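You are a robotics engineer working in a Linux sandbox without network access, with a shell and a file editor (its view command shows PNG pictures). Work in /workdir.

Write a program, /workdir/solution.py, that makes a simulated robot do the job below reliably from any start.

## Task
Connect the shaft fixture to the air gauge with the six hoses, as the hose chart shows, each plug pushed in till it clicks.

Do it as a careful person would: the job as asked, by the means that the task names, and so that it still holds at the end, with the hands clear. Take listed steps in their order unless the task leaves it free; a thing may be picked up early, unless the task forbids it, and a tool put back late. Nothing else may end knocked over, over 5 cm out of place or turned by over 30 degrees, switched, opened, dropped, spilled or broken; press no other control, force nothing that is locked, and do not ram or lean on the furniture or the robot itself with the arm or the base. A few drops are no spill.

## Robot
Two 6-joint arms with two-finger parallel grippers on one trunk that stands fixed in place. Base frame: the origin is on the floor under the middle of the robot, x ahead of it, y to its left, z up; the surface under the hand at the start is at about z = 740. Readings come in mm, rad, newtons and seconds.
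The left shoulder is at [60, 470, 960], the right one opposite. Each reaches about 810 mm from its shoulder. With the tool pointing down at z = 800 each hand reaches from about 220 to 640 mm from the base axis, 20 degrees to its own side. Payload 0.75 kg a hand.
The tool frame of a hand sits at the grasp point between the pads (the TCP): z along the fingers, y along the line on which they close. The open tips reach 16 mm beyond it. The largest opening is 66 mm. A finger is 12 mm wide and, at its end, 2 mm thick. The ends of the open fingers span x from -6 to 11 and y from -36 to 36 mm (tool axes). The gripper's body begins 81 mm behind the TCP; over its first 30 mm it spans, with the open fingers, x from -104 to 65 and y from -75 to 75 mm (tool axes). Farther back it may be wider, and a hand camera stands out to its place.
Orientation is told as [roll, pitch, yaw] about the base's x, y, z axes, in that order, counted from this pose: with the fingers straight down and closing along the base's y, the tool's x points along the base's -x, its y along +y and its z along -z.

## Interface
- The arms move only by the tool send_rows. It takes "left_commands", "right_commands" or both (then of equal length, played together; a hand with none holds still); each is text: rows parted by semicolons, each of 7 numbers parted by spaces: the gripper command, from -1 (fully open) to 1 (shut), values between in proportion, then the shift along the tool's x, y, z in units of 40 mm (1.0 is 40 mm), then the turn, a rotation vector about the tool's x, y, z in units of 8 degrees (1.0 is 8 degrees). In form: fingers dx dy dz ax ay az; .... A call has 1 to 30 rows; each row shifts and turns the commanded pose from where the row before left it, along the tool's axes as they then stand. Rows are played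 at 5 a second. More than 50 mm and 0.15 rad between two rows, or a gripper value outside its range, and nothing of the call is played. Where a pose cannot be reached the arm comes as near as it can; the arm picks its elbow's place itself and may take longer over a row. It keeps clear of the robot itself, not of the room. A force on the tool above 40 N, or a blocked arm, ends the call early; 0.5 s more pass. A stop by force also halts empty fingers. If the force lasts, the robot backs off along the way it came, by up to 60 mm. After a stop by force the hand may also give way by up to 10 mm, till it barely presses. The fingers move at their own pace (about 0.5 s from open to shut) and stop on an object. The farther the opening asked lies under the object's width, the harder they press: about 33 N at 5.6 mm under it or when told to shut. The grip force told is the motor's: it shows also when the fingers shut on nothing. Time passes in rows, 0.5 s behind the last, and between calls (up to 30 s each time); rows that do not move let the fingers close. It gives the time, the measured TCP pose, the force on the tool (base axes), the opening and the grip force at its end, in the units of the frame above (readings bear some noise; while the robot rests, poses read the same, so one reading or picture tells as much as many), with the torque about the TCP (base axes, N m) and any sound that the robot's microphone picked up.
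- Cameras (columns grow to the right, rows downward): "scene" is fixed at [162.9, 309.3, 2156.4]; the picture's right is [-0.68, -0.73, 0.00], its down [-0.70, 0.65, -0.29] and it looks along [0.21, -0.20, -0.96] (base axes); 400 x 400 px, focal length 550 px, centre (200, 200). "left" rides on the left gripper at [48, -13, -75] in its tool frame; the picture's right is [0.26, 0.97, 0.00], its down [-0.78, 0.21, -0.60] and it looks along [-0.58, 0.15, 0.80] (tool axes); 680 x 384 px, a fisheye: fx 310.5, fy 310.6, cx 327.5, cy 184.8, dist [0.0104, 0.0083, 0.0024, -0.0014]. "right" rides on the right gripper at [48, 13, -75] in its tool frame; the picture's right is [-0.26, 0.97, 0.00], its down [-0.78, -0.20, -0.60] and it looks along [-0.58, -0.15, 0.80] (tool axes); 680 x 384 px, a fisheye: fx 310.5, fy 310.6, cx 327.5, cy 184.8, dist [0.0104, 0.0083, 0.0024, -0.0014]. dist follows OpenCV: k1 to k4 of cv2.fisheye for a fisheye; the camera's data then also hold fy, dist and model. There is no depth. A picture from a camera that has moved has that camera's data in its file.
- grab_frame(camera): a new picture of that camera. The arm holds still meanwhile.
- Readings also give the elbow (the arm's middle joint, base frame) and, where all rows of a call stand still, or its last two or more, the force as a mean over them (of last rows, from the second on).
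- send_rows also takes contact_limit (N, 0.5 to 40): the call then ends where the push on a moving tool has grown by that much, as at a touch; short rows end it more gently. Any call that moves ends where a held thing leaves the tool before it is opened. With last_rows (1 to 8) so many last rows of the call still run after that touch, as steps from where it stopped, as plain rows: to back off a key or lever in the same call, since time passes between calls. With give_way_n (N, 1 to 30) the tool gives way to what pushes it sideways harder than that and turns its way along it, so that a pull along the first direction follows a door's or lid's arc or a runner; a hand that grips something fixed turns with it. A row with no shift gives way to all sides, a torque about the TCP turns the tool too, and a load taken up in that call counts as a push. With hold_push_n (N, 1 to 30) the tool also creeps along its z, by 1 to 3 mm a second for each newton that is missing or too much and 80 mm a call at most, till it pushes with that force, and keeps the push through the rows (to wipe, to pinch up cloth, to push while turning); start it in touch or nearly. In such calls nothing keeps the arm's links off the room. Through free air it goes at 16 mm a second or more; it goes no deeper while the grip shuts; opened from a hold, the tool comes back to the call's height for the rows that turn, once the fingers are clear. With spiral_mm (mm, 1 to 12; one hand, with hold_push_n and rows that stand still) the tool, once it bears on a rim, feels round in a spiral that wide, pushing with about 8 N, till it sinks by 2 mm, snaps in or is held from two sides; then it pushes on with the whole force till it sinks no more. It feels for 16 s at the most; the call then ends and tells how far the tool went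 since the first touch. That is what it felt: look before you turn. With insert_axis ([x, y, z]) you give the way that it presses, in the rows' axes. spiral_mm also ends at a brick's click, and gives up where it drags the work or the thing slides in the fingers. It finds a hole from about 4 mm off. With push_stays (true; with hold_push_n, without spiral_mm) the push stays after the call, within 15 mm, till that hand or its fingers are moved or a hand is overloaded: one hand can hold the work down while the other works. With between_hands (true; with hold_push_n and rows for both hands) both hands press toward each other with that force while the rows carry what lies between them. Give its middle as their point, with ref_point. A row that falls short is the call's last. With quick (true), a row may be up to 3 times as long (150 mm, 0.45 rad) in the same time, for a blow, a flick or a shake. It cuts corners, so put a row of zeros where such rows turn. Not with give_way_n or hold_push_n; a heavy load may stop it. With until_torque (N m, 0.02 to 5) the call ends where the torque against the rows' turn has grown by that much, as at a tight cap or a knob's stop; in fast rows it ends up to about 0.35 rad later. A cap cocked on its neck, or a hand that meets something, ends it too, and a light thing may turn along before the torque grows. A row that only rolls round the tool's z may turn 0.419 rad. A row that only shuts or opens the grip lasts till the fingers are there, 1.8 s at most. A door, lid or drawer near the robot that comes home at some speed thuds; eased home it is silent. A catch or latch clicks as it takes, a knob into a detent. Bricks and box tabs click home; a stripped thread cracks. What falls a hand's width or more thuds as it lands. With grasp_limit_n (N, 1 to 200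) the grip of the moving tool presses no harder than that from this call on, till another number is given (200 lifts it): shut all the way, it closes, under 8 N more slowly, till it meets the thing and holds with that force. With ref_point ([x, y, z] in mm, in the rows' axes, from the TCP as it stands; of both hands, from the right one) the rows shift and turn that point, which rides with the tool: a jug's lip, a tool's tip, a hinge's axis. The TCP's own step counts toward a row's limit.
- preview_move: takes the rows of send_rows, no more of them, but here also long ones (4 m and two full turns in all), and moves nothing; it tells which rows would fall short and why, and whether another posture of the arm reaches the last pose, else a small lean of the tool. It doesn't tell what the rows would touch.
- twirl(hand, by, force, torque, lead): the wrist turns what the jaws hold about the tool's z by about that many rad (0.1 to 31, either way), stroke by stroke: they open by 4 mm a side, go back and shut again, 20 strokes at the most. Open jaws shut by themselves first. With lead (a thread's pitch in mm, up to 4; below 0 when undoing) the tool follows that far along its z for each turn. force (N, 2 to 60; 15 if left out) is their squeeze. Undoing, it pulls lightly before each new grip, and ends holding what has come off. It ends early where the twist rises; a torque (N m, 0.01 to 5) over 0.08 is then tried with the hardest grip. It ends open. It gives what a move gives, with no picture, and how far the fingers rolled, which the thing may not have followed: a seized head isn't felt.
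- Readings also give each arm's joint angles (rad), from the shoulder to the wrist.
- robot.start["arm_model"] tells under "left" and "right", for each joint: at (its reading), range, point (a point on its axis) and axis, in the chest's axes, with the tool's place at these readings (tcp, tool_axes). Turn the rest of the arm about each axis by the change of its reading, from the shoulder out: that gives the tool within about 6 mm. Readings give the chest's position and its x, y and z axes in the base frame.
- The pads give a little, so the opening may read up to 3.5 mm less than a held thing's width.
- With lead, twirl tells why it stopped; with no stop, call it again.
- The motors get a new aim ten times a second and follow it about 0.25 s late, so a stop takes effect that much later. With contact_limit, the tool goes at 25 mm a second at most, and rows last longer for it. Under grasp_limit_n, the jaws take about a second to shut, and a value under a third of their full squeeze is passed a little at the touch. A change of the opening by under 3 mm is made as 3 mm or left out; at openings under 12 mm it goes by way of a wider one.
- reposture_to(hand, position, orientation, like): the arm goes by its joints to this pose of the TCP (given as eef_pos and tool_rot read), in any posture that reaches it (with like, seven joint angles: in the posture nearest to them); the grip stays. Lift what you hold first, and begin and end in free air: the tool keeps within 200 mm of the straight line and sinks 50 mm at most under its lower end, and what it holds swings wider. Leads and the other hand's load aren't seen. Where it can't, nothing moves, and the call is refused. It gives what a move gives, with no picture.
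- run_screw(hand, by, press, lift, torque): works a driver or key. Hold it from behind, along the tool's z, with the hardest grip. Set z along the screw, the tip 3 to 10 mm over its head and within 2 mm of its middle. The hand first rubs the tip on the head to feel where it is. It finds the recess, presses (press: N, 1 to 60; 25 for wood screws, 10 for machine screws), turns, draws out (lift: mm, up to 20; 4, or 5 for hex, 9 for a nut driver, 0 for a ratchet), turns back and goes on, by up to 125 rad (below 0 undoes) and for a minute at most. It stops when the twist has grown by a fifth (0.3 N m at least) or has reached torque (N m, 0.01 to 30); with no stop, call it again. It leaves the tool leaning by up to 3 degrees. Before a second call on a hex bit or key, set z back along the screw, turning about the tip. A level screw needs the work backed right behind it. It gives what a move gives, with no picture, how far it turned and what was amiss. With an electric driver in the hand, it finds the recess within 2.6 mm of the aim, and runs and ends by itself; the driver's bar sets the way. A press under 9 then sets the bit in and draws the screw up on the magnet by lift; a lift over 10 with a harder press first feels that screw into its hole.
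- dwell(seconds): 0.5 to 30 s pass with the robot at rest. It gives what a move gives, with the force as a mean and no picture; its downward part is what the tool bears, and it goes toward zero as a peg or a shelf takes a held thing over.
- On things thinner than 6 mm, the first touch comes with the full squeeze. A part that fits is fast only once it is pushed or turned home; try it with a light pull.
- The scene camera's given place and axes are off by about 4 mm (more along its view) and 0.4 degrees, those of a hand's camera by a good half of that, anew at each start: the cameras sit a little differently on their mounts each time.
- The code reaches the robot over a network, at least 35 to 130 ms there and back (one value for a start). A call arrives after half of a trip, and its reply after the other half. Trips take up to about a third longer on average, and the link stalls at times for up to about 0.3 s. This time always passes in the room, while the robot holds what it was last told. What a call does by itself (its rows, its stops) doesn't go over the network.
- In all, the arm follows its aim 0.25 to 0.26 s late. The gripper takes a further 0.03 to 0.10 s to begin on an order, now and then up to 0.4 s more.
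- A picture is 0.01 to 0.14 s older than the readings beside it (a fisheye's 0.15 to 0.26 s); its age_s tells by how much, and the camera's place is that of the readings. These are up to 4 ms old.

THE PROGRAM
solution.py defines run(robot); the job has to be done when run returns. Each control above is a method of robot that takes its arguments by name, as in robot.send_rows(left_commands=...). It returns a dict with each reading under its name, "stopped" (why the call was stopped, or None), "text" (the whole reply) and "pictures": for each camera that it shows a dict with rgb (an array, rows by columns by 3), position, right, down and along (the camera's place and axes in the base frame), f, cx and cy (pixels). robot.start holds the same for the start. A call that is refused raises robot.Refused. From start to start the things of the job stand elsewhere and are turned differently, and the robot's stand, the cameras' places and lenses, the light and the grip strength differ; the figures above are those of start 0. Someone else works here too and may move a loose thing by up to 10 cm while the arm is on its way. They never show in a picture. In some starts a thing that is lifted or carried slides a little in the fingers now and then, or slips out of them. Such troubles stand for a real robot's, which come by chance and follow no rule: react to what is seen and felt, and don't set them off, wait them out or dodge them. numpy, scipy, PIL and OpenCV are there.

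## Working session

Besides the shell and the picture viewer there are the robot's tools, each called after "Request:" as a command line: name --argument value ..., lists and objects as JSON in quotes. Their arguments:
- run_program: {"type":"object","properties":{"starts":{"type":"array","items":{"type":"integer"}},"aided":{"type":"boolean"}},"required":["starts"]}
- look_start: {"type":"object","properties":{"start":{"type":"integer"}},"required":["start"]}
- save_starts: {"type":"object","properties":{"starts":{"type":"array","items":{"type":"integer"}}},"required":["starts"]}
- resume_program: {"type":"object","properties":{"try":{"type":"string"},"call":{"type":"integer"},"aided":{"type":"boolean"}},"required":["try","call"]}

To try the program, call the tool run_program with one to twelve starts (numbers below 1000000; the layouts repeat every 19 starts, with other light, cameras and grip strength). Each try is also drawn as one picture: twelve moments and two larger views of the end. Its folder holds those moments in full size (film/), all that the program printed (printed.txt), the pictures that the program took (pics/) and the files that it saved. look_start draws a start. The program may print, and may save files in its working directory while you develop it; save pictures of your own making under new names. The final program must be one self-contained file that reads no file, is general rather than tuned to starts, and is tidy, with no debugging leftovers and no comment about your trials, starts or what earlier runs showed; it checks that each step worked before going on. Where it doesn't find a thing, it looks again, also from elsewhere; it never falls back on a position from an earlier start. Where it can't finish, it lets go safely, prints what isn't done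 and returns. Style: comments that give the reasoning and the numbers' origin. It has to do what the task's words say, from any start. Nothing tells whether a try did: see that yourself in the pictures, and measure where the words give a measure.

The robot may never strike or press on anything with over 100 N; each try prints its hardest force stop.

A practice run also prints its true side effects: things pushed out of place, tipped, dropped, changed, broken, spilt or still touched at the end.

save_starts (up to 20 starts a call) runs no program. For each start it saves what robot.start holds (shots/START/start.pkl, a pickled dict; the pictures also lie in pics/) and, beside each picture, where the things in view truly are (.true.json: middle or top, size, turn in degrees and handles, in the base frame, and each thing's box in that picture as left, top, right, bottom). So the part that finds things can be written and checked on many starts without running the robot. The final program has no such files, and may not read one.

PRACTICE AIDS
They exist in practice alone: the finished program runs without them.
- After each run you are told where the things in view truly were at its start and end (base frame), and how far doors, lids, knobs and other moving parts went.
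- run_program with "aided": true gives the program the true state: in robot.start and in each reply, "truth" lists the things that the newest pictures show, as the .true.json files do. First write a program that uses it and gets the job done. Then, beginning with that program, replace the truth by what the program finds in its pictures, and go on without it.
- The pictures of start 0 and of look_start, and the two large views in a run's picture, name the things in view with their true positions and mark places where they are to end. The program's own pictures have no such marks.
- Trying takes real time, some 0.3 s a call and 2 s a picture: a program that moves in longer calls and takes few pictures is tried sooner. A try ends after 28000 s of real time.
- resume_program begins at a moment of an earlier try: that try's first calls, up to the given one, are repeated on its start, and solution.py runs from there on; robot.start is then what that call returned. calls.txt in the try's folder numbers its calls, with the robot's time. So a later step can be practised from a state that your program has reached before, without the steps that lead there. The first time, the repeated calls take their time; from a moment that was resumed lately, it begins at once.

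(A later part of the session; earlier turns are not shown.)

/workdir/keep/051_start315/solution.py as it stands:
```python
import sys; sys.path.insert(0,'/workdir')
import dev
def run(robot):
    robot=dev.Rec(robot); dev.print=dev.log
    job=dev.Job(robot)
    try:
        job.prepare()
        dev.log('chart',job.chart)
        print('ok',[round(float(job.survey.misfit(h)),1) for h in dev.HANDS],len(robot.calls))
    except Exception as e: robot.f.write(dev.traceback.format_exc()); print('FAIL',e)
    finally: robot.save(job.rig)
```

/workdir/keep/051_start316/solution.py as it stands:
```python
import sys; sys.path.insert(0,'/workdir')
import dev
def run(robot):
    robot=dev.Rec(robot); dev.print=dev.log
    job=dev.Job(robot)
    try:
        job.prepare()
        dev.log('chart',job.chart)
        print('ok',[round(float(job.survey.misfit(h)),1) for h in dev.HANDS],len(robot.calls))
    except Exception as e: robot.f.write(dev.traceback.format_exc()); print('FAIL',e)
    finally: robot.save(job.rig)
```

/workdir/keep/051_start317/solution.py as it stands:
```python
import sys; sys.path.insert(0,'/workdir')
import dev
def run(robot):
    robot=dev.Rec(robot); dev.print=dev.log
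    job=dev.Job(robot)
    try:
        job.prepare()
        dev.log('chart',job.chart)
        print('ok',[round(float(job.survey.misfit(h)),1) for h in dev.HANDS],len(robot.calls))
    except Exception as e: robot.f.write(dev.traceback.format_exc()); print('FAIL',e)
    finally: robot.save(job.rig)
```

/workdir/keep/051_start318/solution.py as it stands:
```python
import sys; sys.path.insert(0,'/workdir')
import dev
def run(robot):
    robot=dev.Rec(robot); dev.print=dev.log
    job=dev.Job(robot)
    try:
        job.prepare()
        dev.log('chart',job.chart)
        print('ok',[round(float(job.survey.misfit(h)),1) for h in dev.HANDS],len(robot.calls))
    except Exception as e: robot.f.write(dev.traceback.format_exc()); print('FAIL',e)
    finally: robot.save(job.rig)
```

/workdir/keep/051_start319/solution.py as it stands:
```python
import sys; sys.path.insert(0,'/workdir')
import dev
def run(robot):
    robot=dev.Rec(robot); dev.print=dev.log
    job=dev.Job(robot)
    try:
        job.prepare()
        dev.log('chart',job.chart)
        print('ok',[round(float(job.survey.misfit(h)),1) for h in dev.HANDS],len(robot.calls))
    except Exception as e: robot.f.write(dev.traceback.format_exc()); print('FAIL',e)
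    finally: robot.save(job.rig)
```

View /workdir/v/last.png

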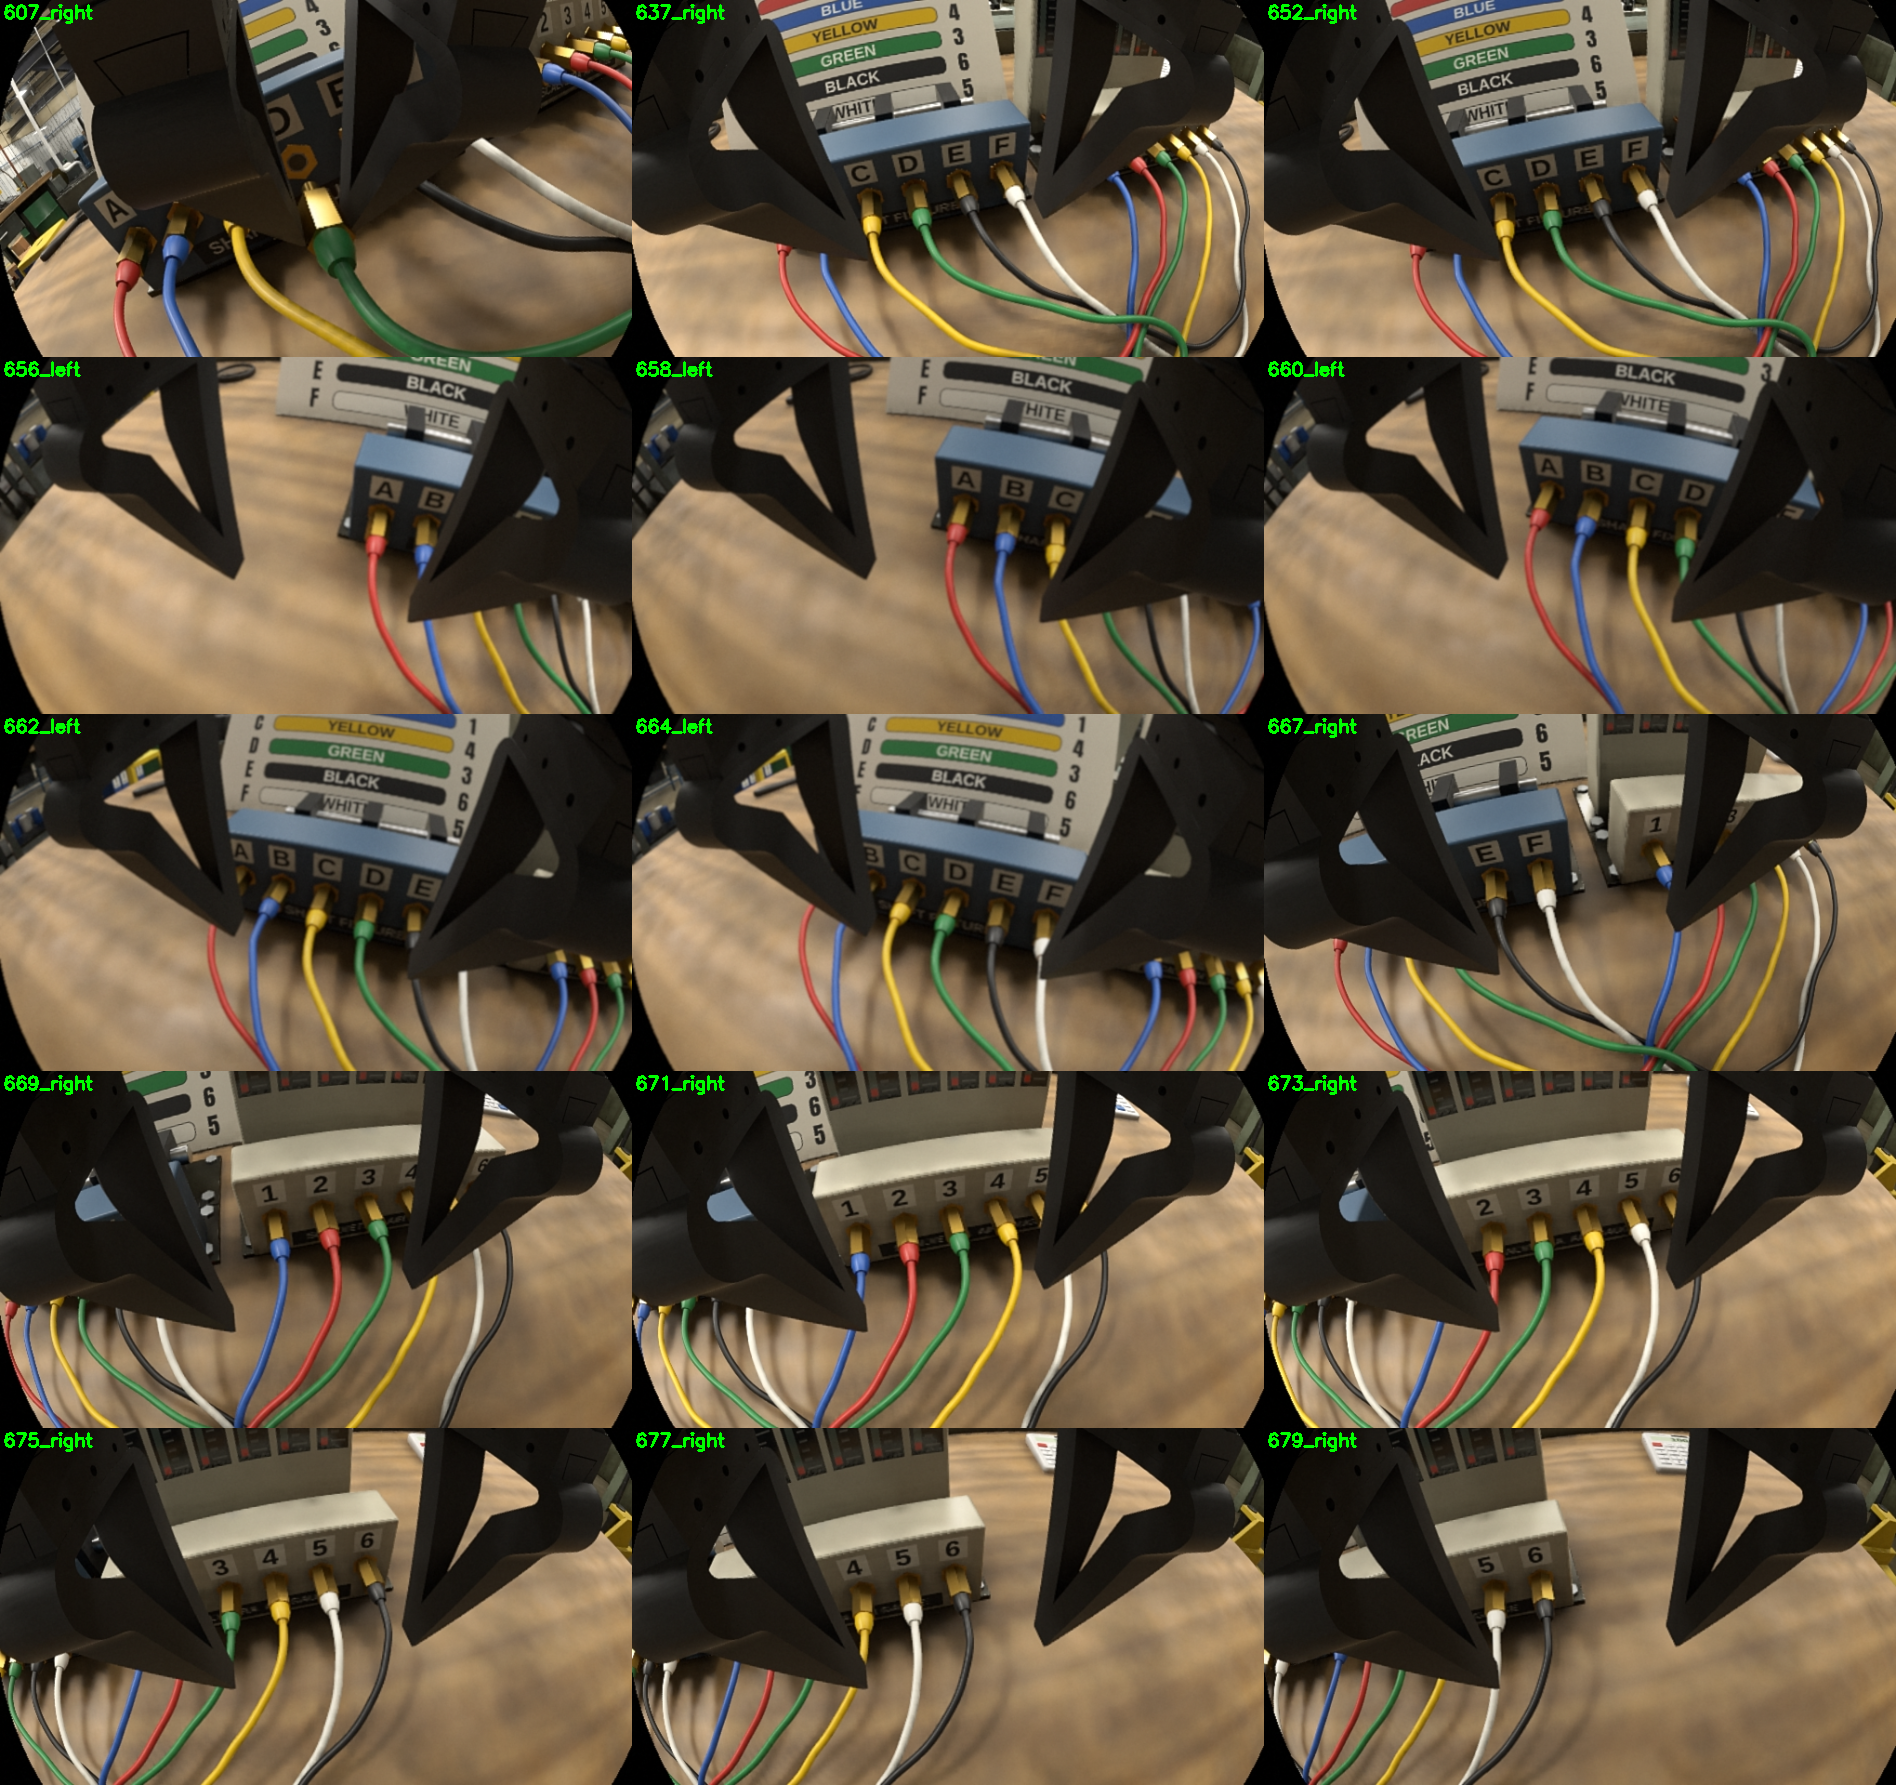

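View /workdir/runs/052_start400/film.png

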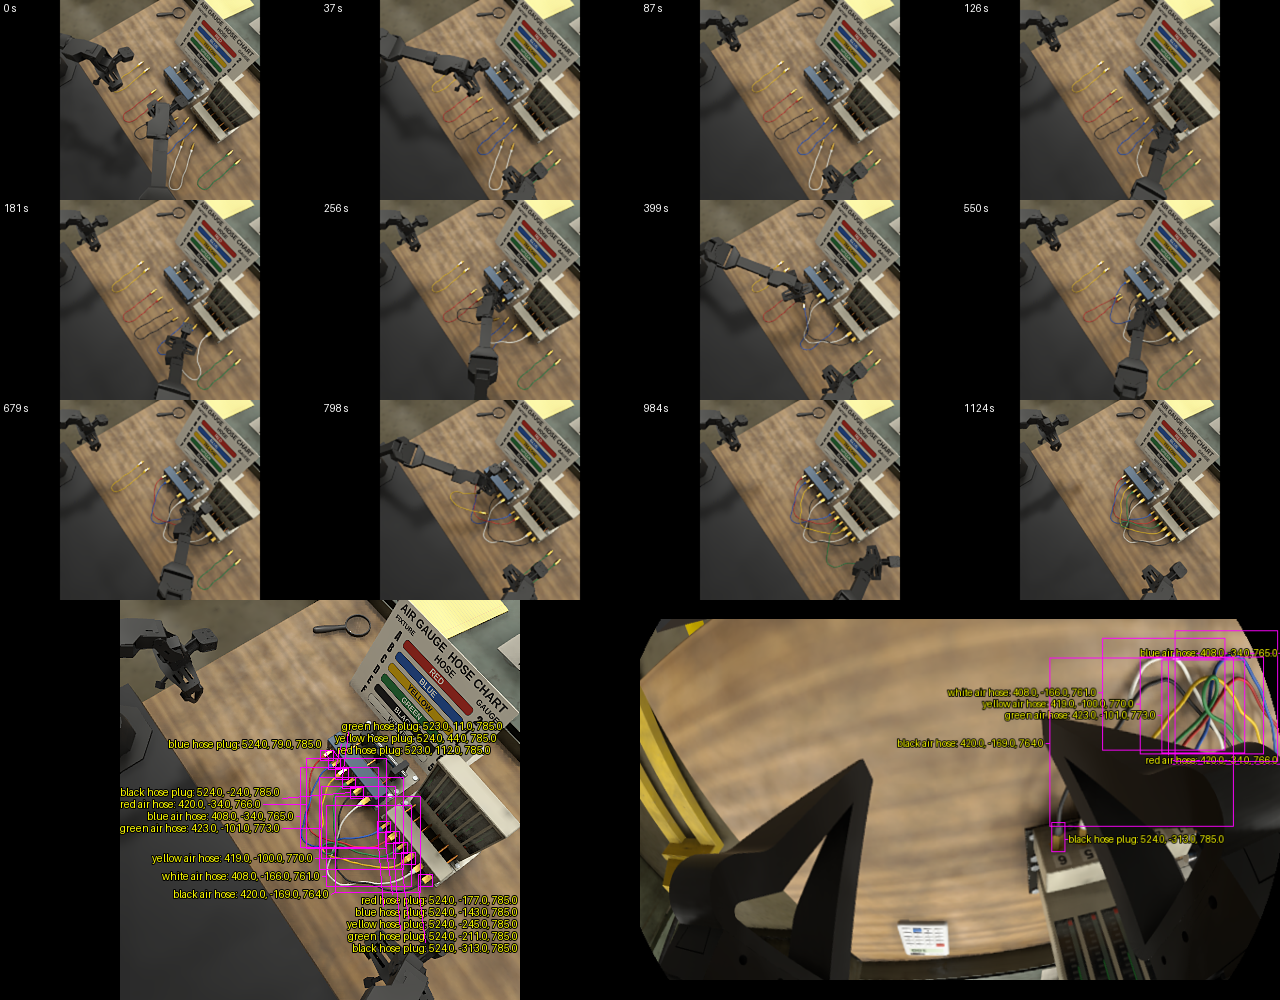

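```bash
cd /workdir && cat > shw2.py <<'E'
import sys,cv2,numpy as np,glob,os
def pics(s):
    fs=glob.glob(f'runs/052_start{s}/pics/*.png')
    fs.sort(key=lambda f:int(os.path.basename(f).split('_')[0]))
    return fs
for name,ss in (('w1',range(401,407)),('w2',range(407,412))):
    ims=[]
    for s in ss:
        p=pics(s)
        for f in (p[-7],p[-3]):
            a=cv2.rotate(cv2.imread(f),cv2.ROTATE_180)[0:300,130:530]
            a=cv2.resize(a,(480,360),interpolation=cv2.INTER_CUBIC)
            cv2.putText(a,f'{s} '+f.split('/')[-1][:-4],(3,350),0,.6,(0,255,0),2); ims.append(a)
    while len(ims)%4: ims.append(np.zeros_like(ims[0]))
    cv2.imwrite(f'v/{name}.png',np.vstack([np.hstack(ims[i:i+4]) for i in range(0,len(ims),4)]))
E
python shw2.py; for s in 400 401 402 403 404 405 406 407 408 409 410 411; do echo "$s setbacks=$(grep -c Setback runs/052_start$s/printed.txt) left=$(grep -c 'left the tool' runs/052_start$s/printed.txt) force=$(grep -c 'passed its limit' runs/052_start$s/printed.txt) blocked=$(grep -c 'blocked' runs/052_start$s/printed.txt) empty=$(grep -c 'is empty' runs/052_start$s/printed.txt) $(tail -1 runs/052_start$s/printed.txt)"; done; cat runs/052_start*/printed.txt | sed -E 's/(red|blue|yellow|green|black|white)/C/; s/[0-9]+/N/g' | sort | uniq -c | sort -rn; cmp solution.py runs/052_start400/solution.py && echo identical
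```

```text
400 setbacks=0 left=0 force=0 blocked=0 empty=0 Done: all twelve plugs have clicked in.
401 setbacks=3 left=1 force=0 blocked=0 empty=0 Done: all twelve plugs have clicked in.
402 setbacks=1 left=0 force=0 blocked=0 empty=0 Done: all twelve plugs have clicked in.
403 setbacks=0 left=0 force=0 blocked=0 empty=0 Done: all twelve plugs have clicked in.
404 setbacks=8 left=1 force=1 blocked=0 empty=0 Done: all twelve plugs have clicked in.
405 setbacks=2 left=0 force=0 blocked=0 empty=0 Done: all twelve plugs have clicked in.
406 setbacks=3 left=0 force=0 blocked=0 empty=0 Done: all twelve plugs have clicked in.
407 setbacks=13 left=0 force=0 blocked=0 empty=0 Done: all twelve plugs have clicked in.
408 setbacks=23 left=1 force=4 blocked=0 empty=3 Done: all twelve plugs have clicked in.
409 setbacks=7 left=1 force=0 blocked=1 empty=0 Done: all twelve plugs have clicked in.
410 setbacks=1 left=0 force=0 blocked=0 empty=0 Done: all twelve plugs have clicked in.
411 setbacks=4 left=0 force=0 blocked=0 empty=0 Done: all twelve plugs have clicked in.
     23 Setback: the C plug is not where it was.
     12 Done: all twelve plugs have clicked in.
     11 Setback: the fingers did not close on the C plug.
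      7 Setback: the plug sits badly in the fingers.
      5 Setback: the C plug can't be gripped as planned.
      4 Setback: stopped in row N (right hand): the force on the tool passed its limit at N N (the readings are from after the stop); the commanded pose is now the measuC one.
      3 Setback: the fingers did not close on the C hose.
      3 Setback: socket N is empty.
      2 Setback: stopped in row N (right hand): the held thing left the tool; the commanded pose is now the measuC one.
      2 Setback: stopped in row N (left hand): the held thing left the tool; the commanded pose is now the measuC one.
      1 Setback: the plug in the hand does not look C.
      1 Setback: the plug does not enter socket N.
      1 Setback: stopped in row N (left hand): the force on the tool passed its limit at N N (the readings are from after the stop); the commanded pose is now the measuC one.
      1 Setback: something is in the fingers' way.
      1 Setback at socket N: stopped in row N (right hand): the arm was blocked; the commanded pose is now the measuC one.
identical
```

View /workdir/v/w1.png

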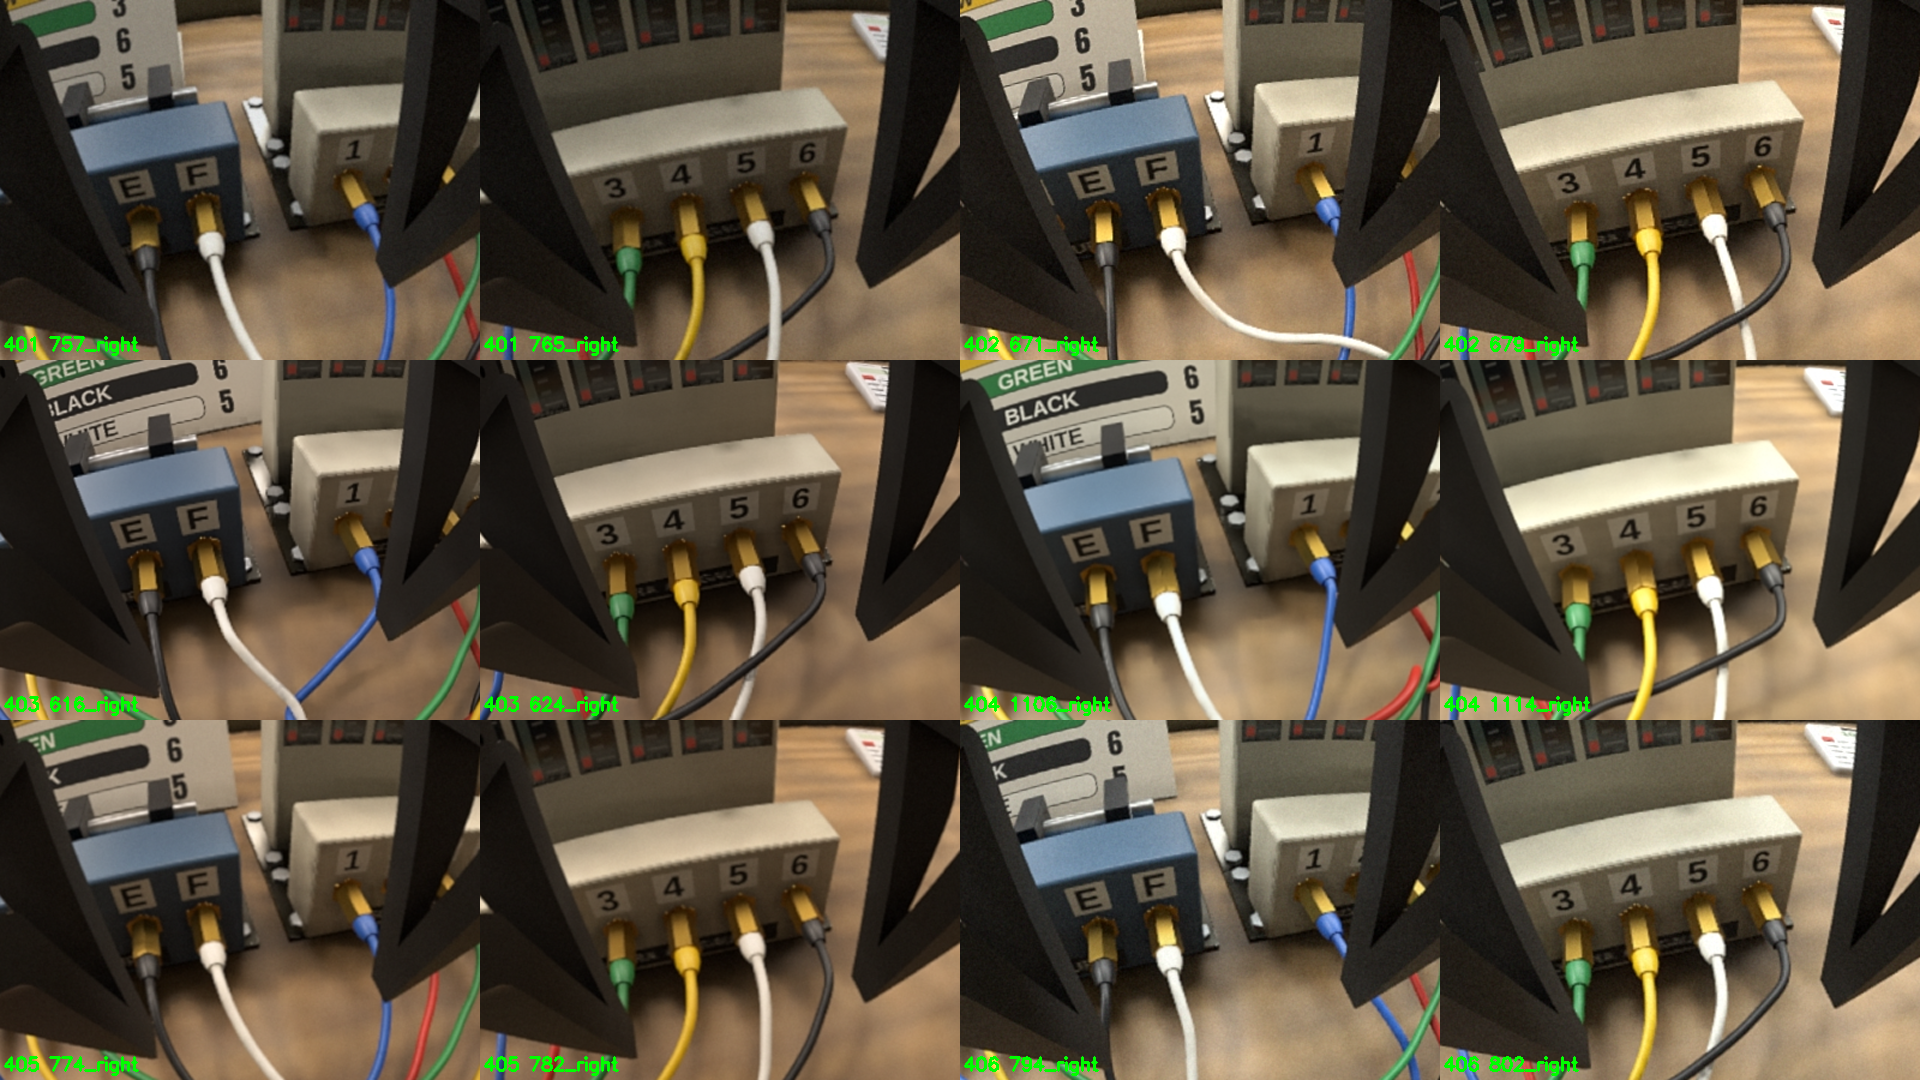

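View /workdir/v/w2.png

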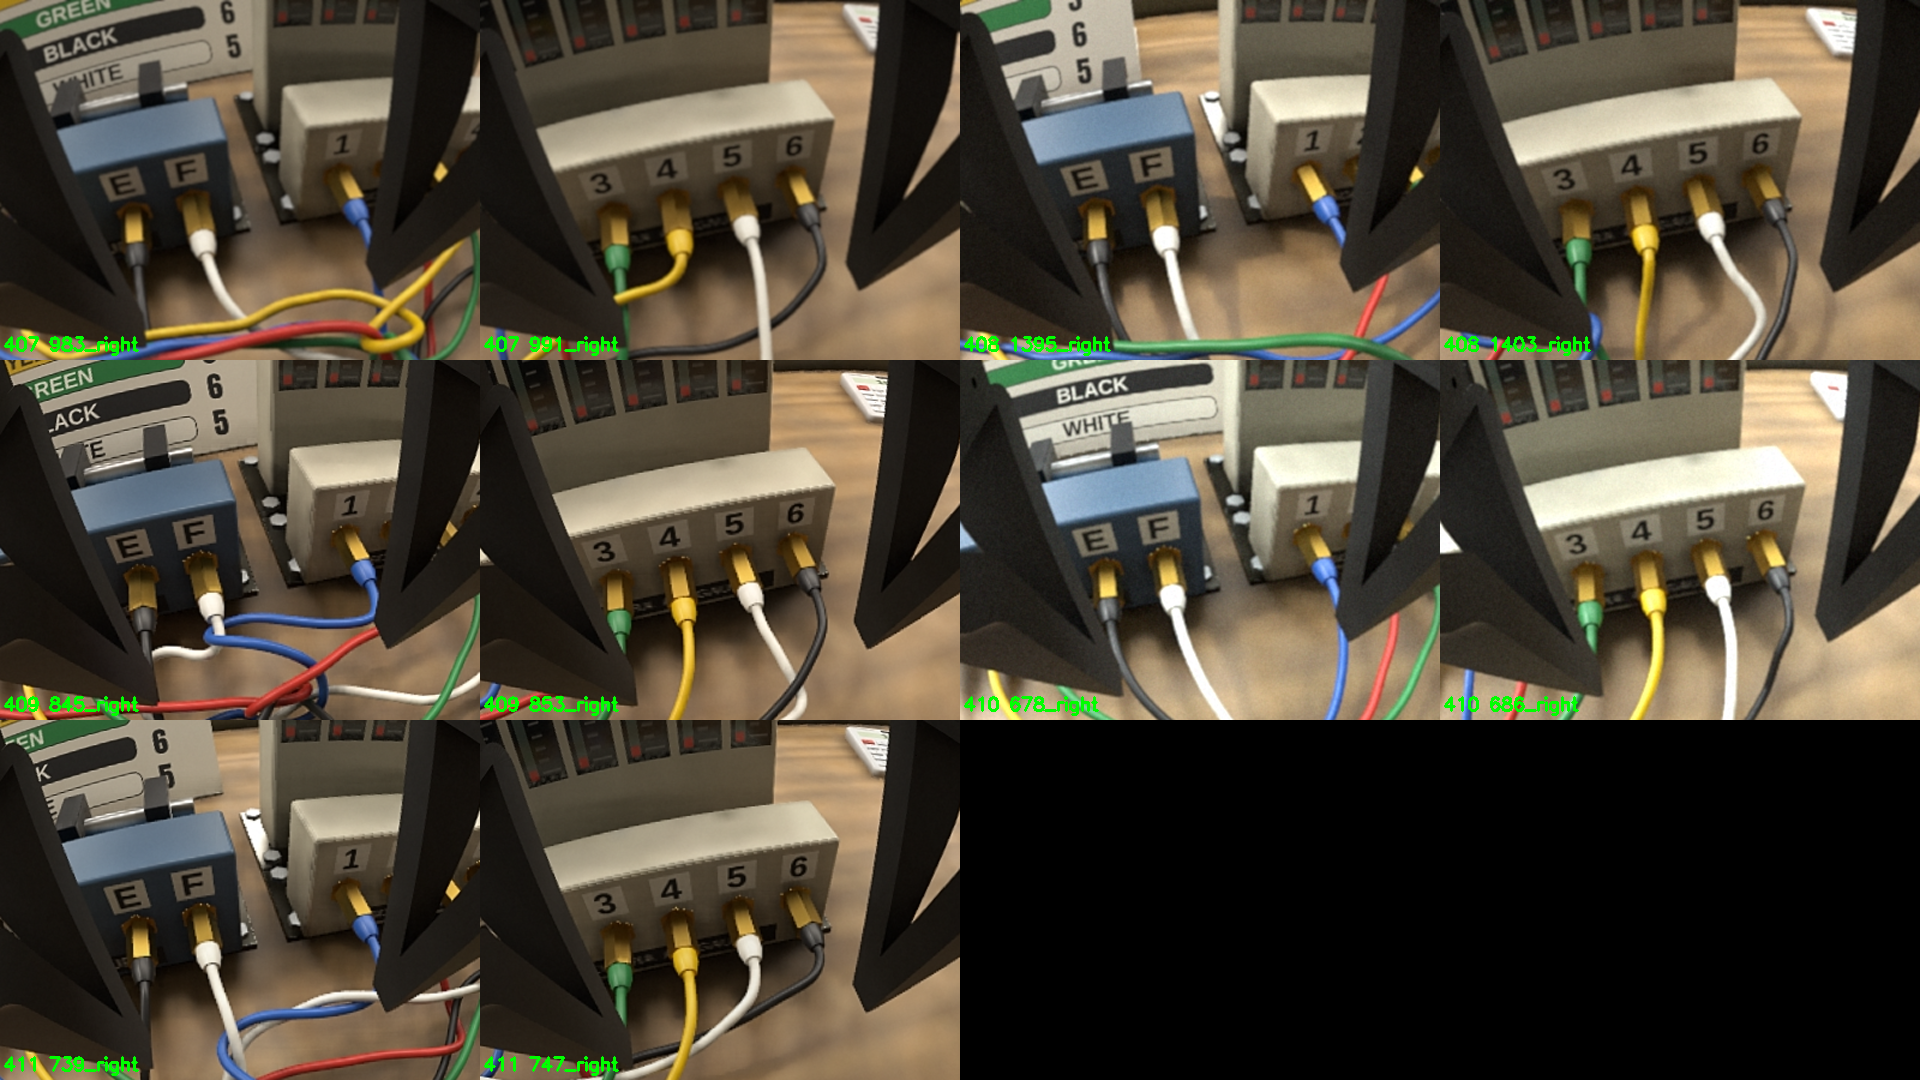

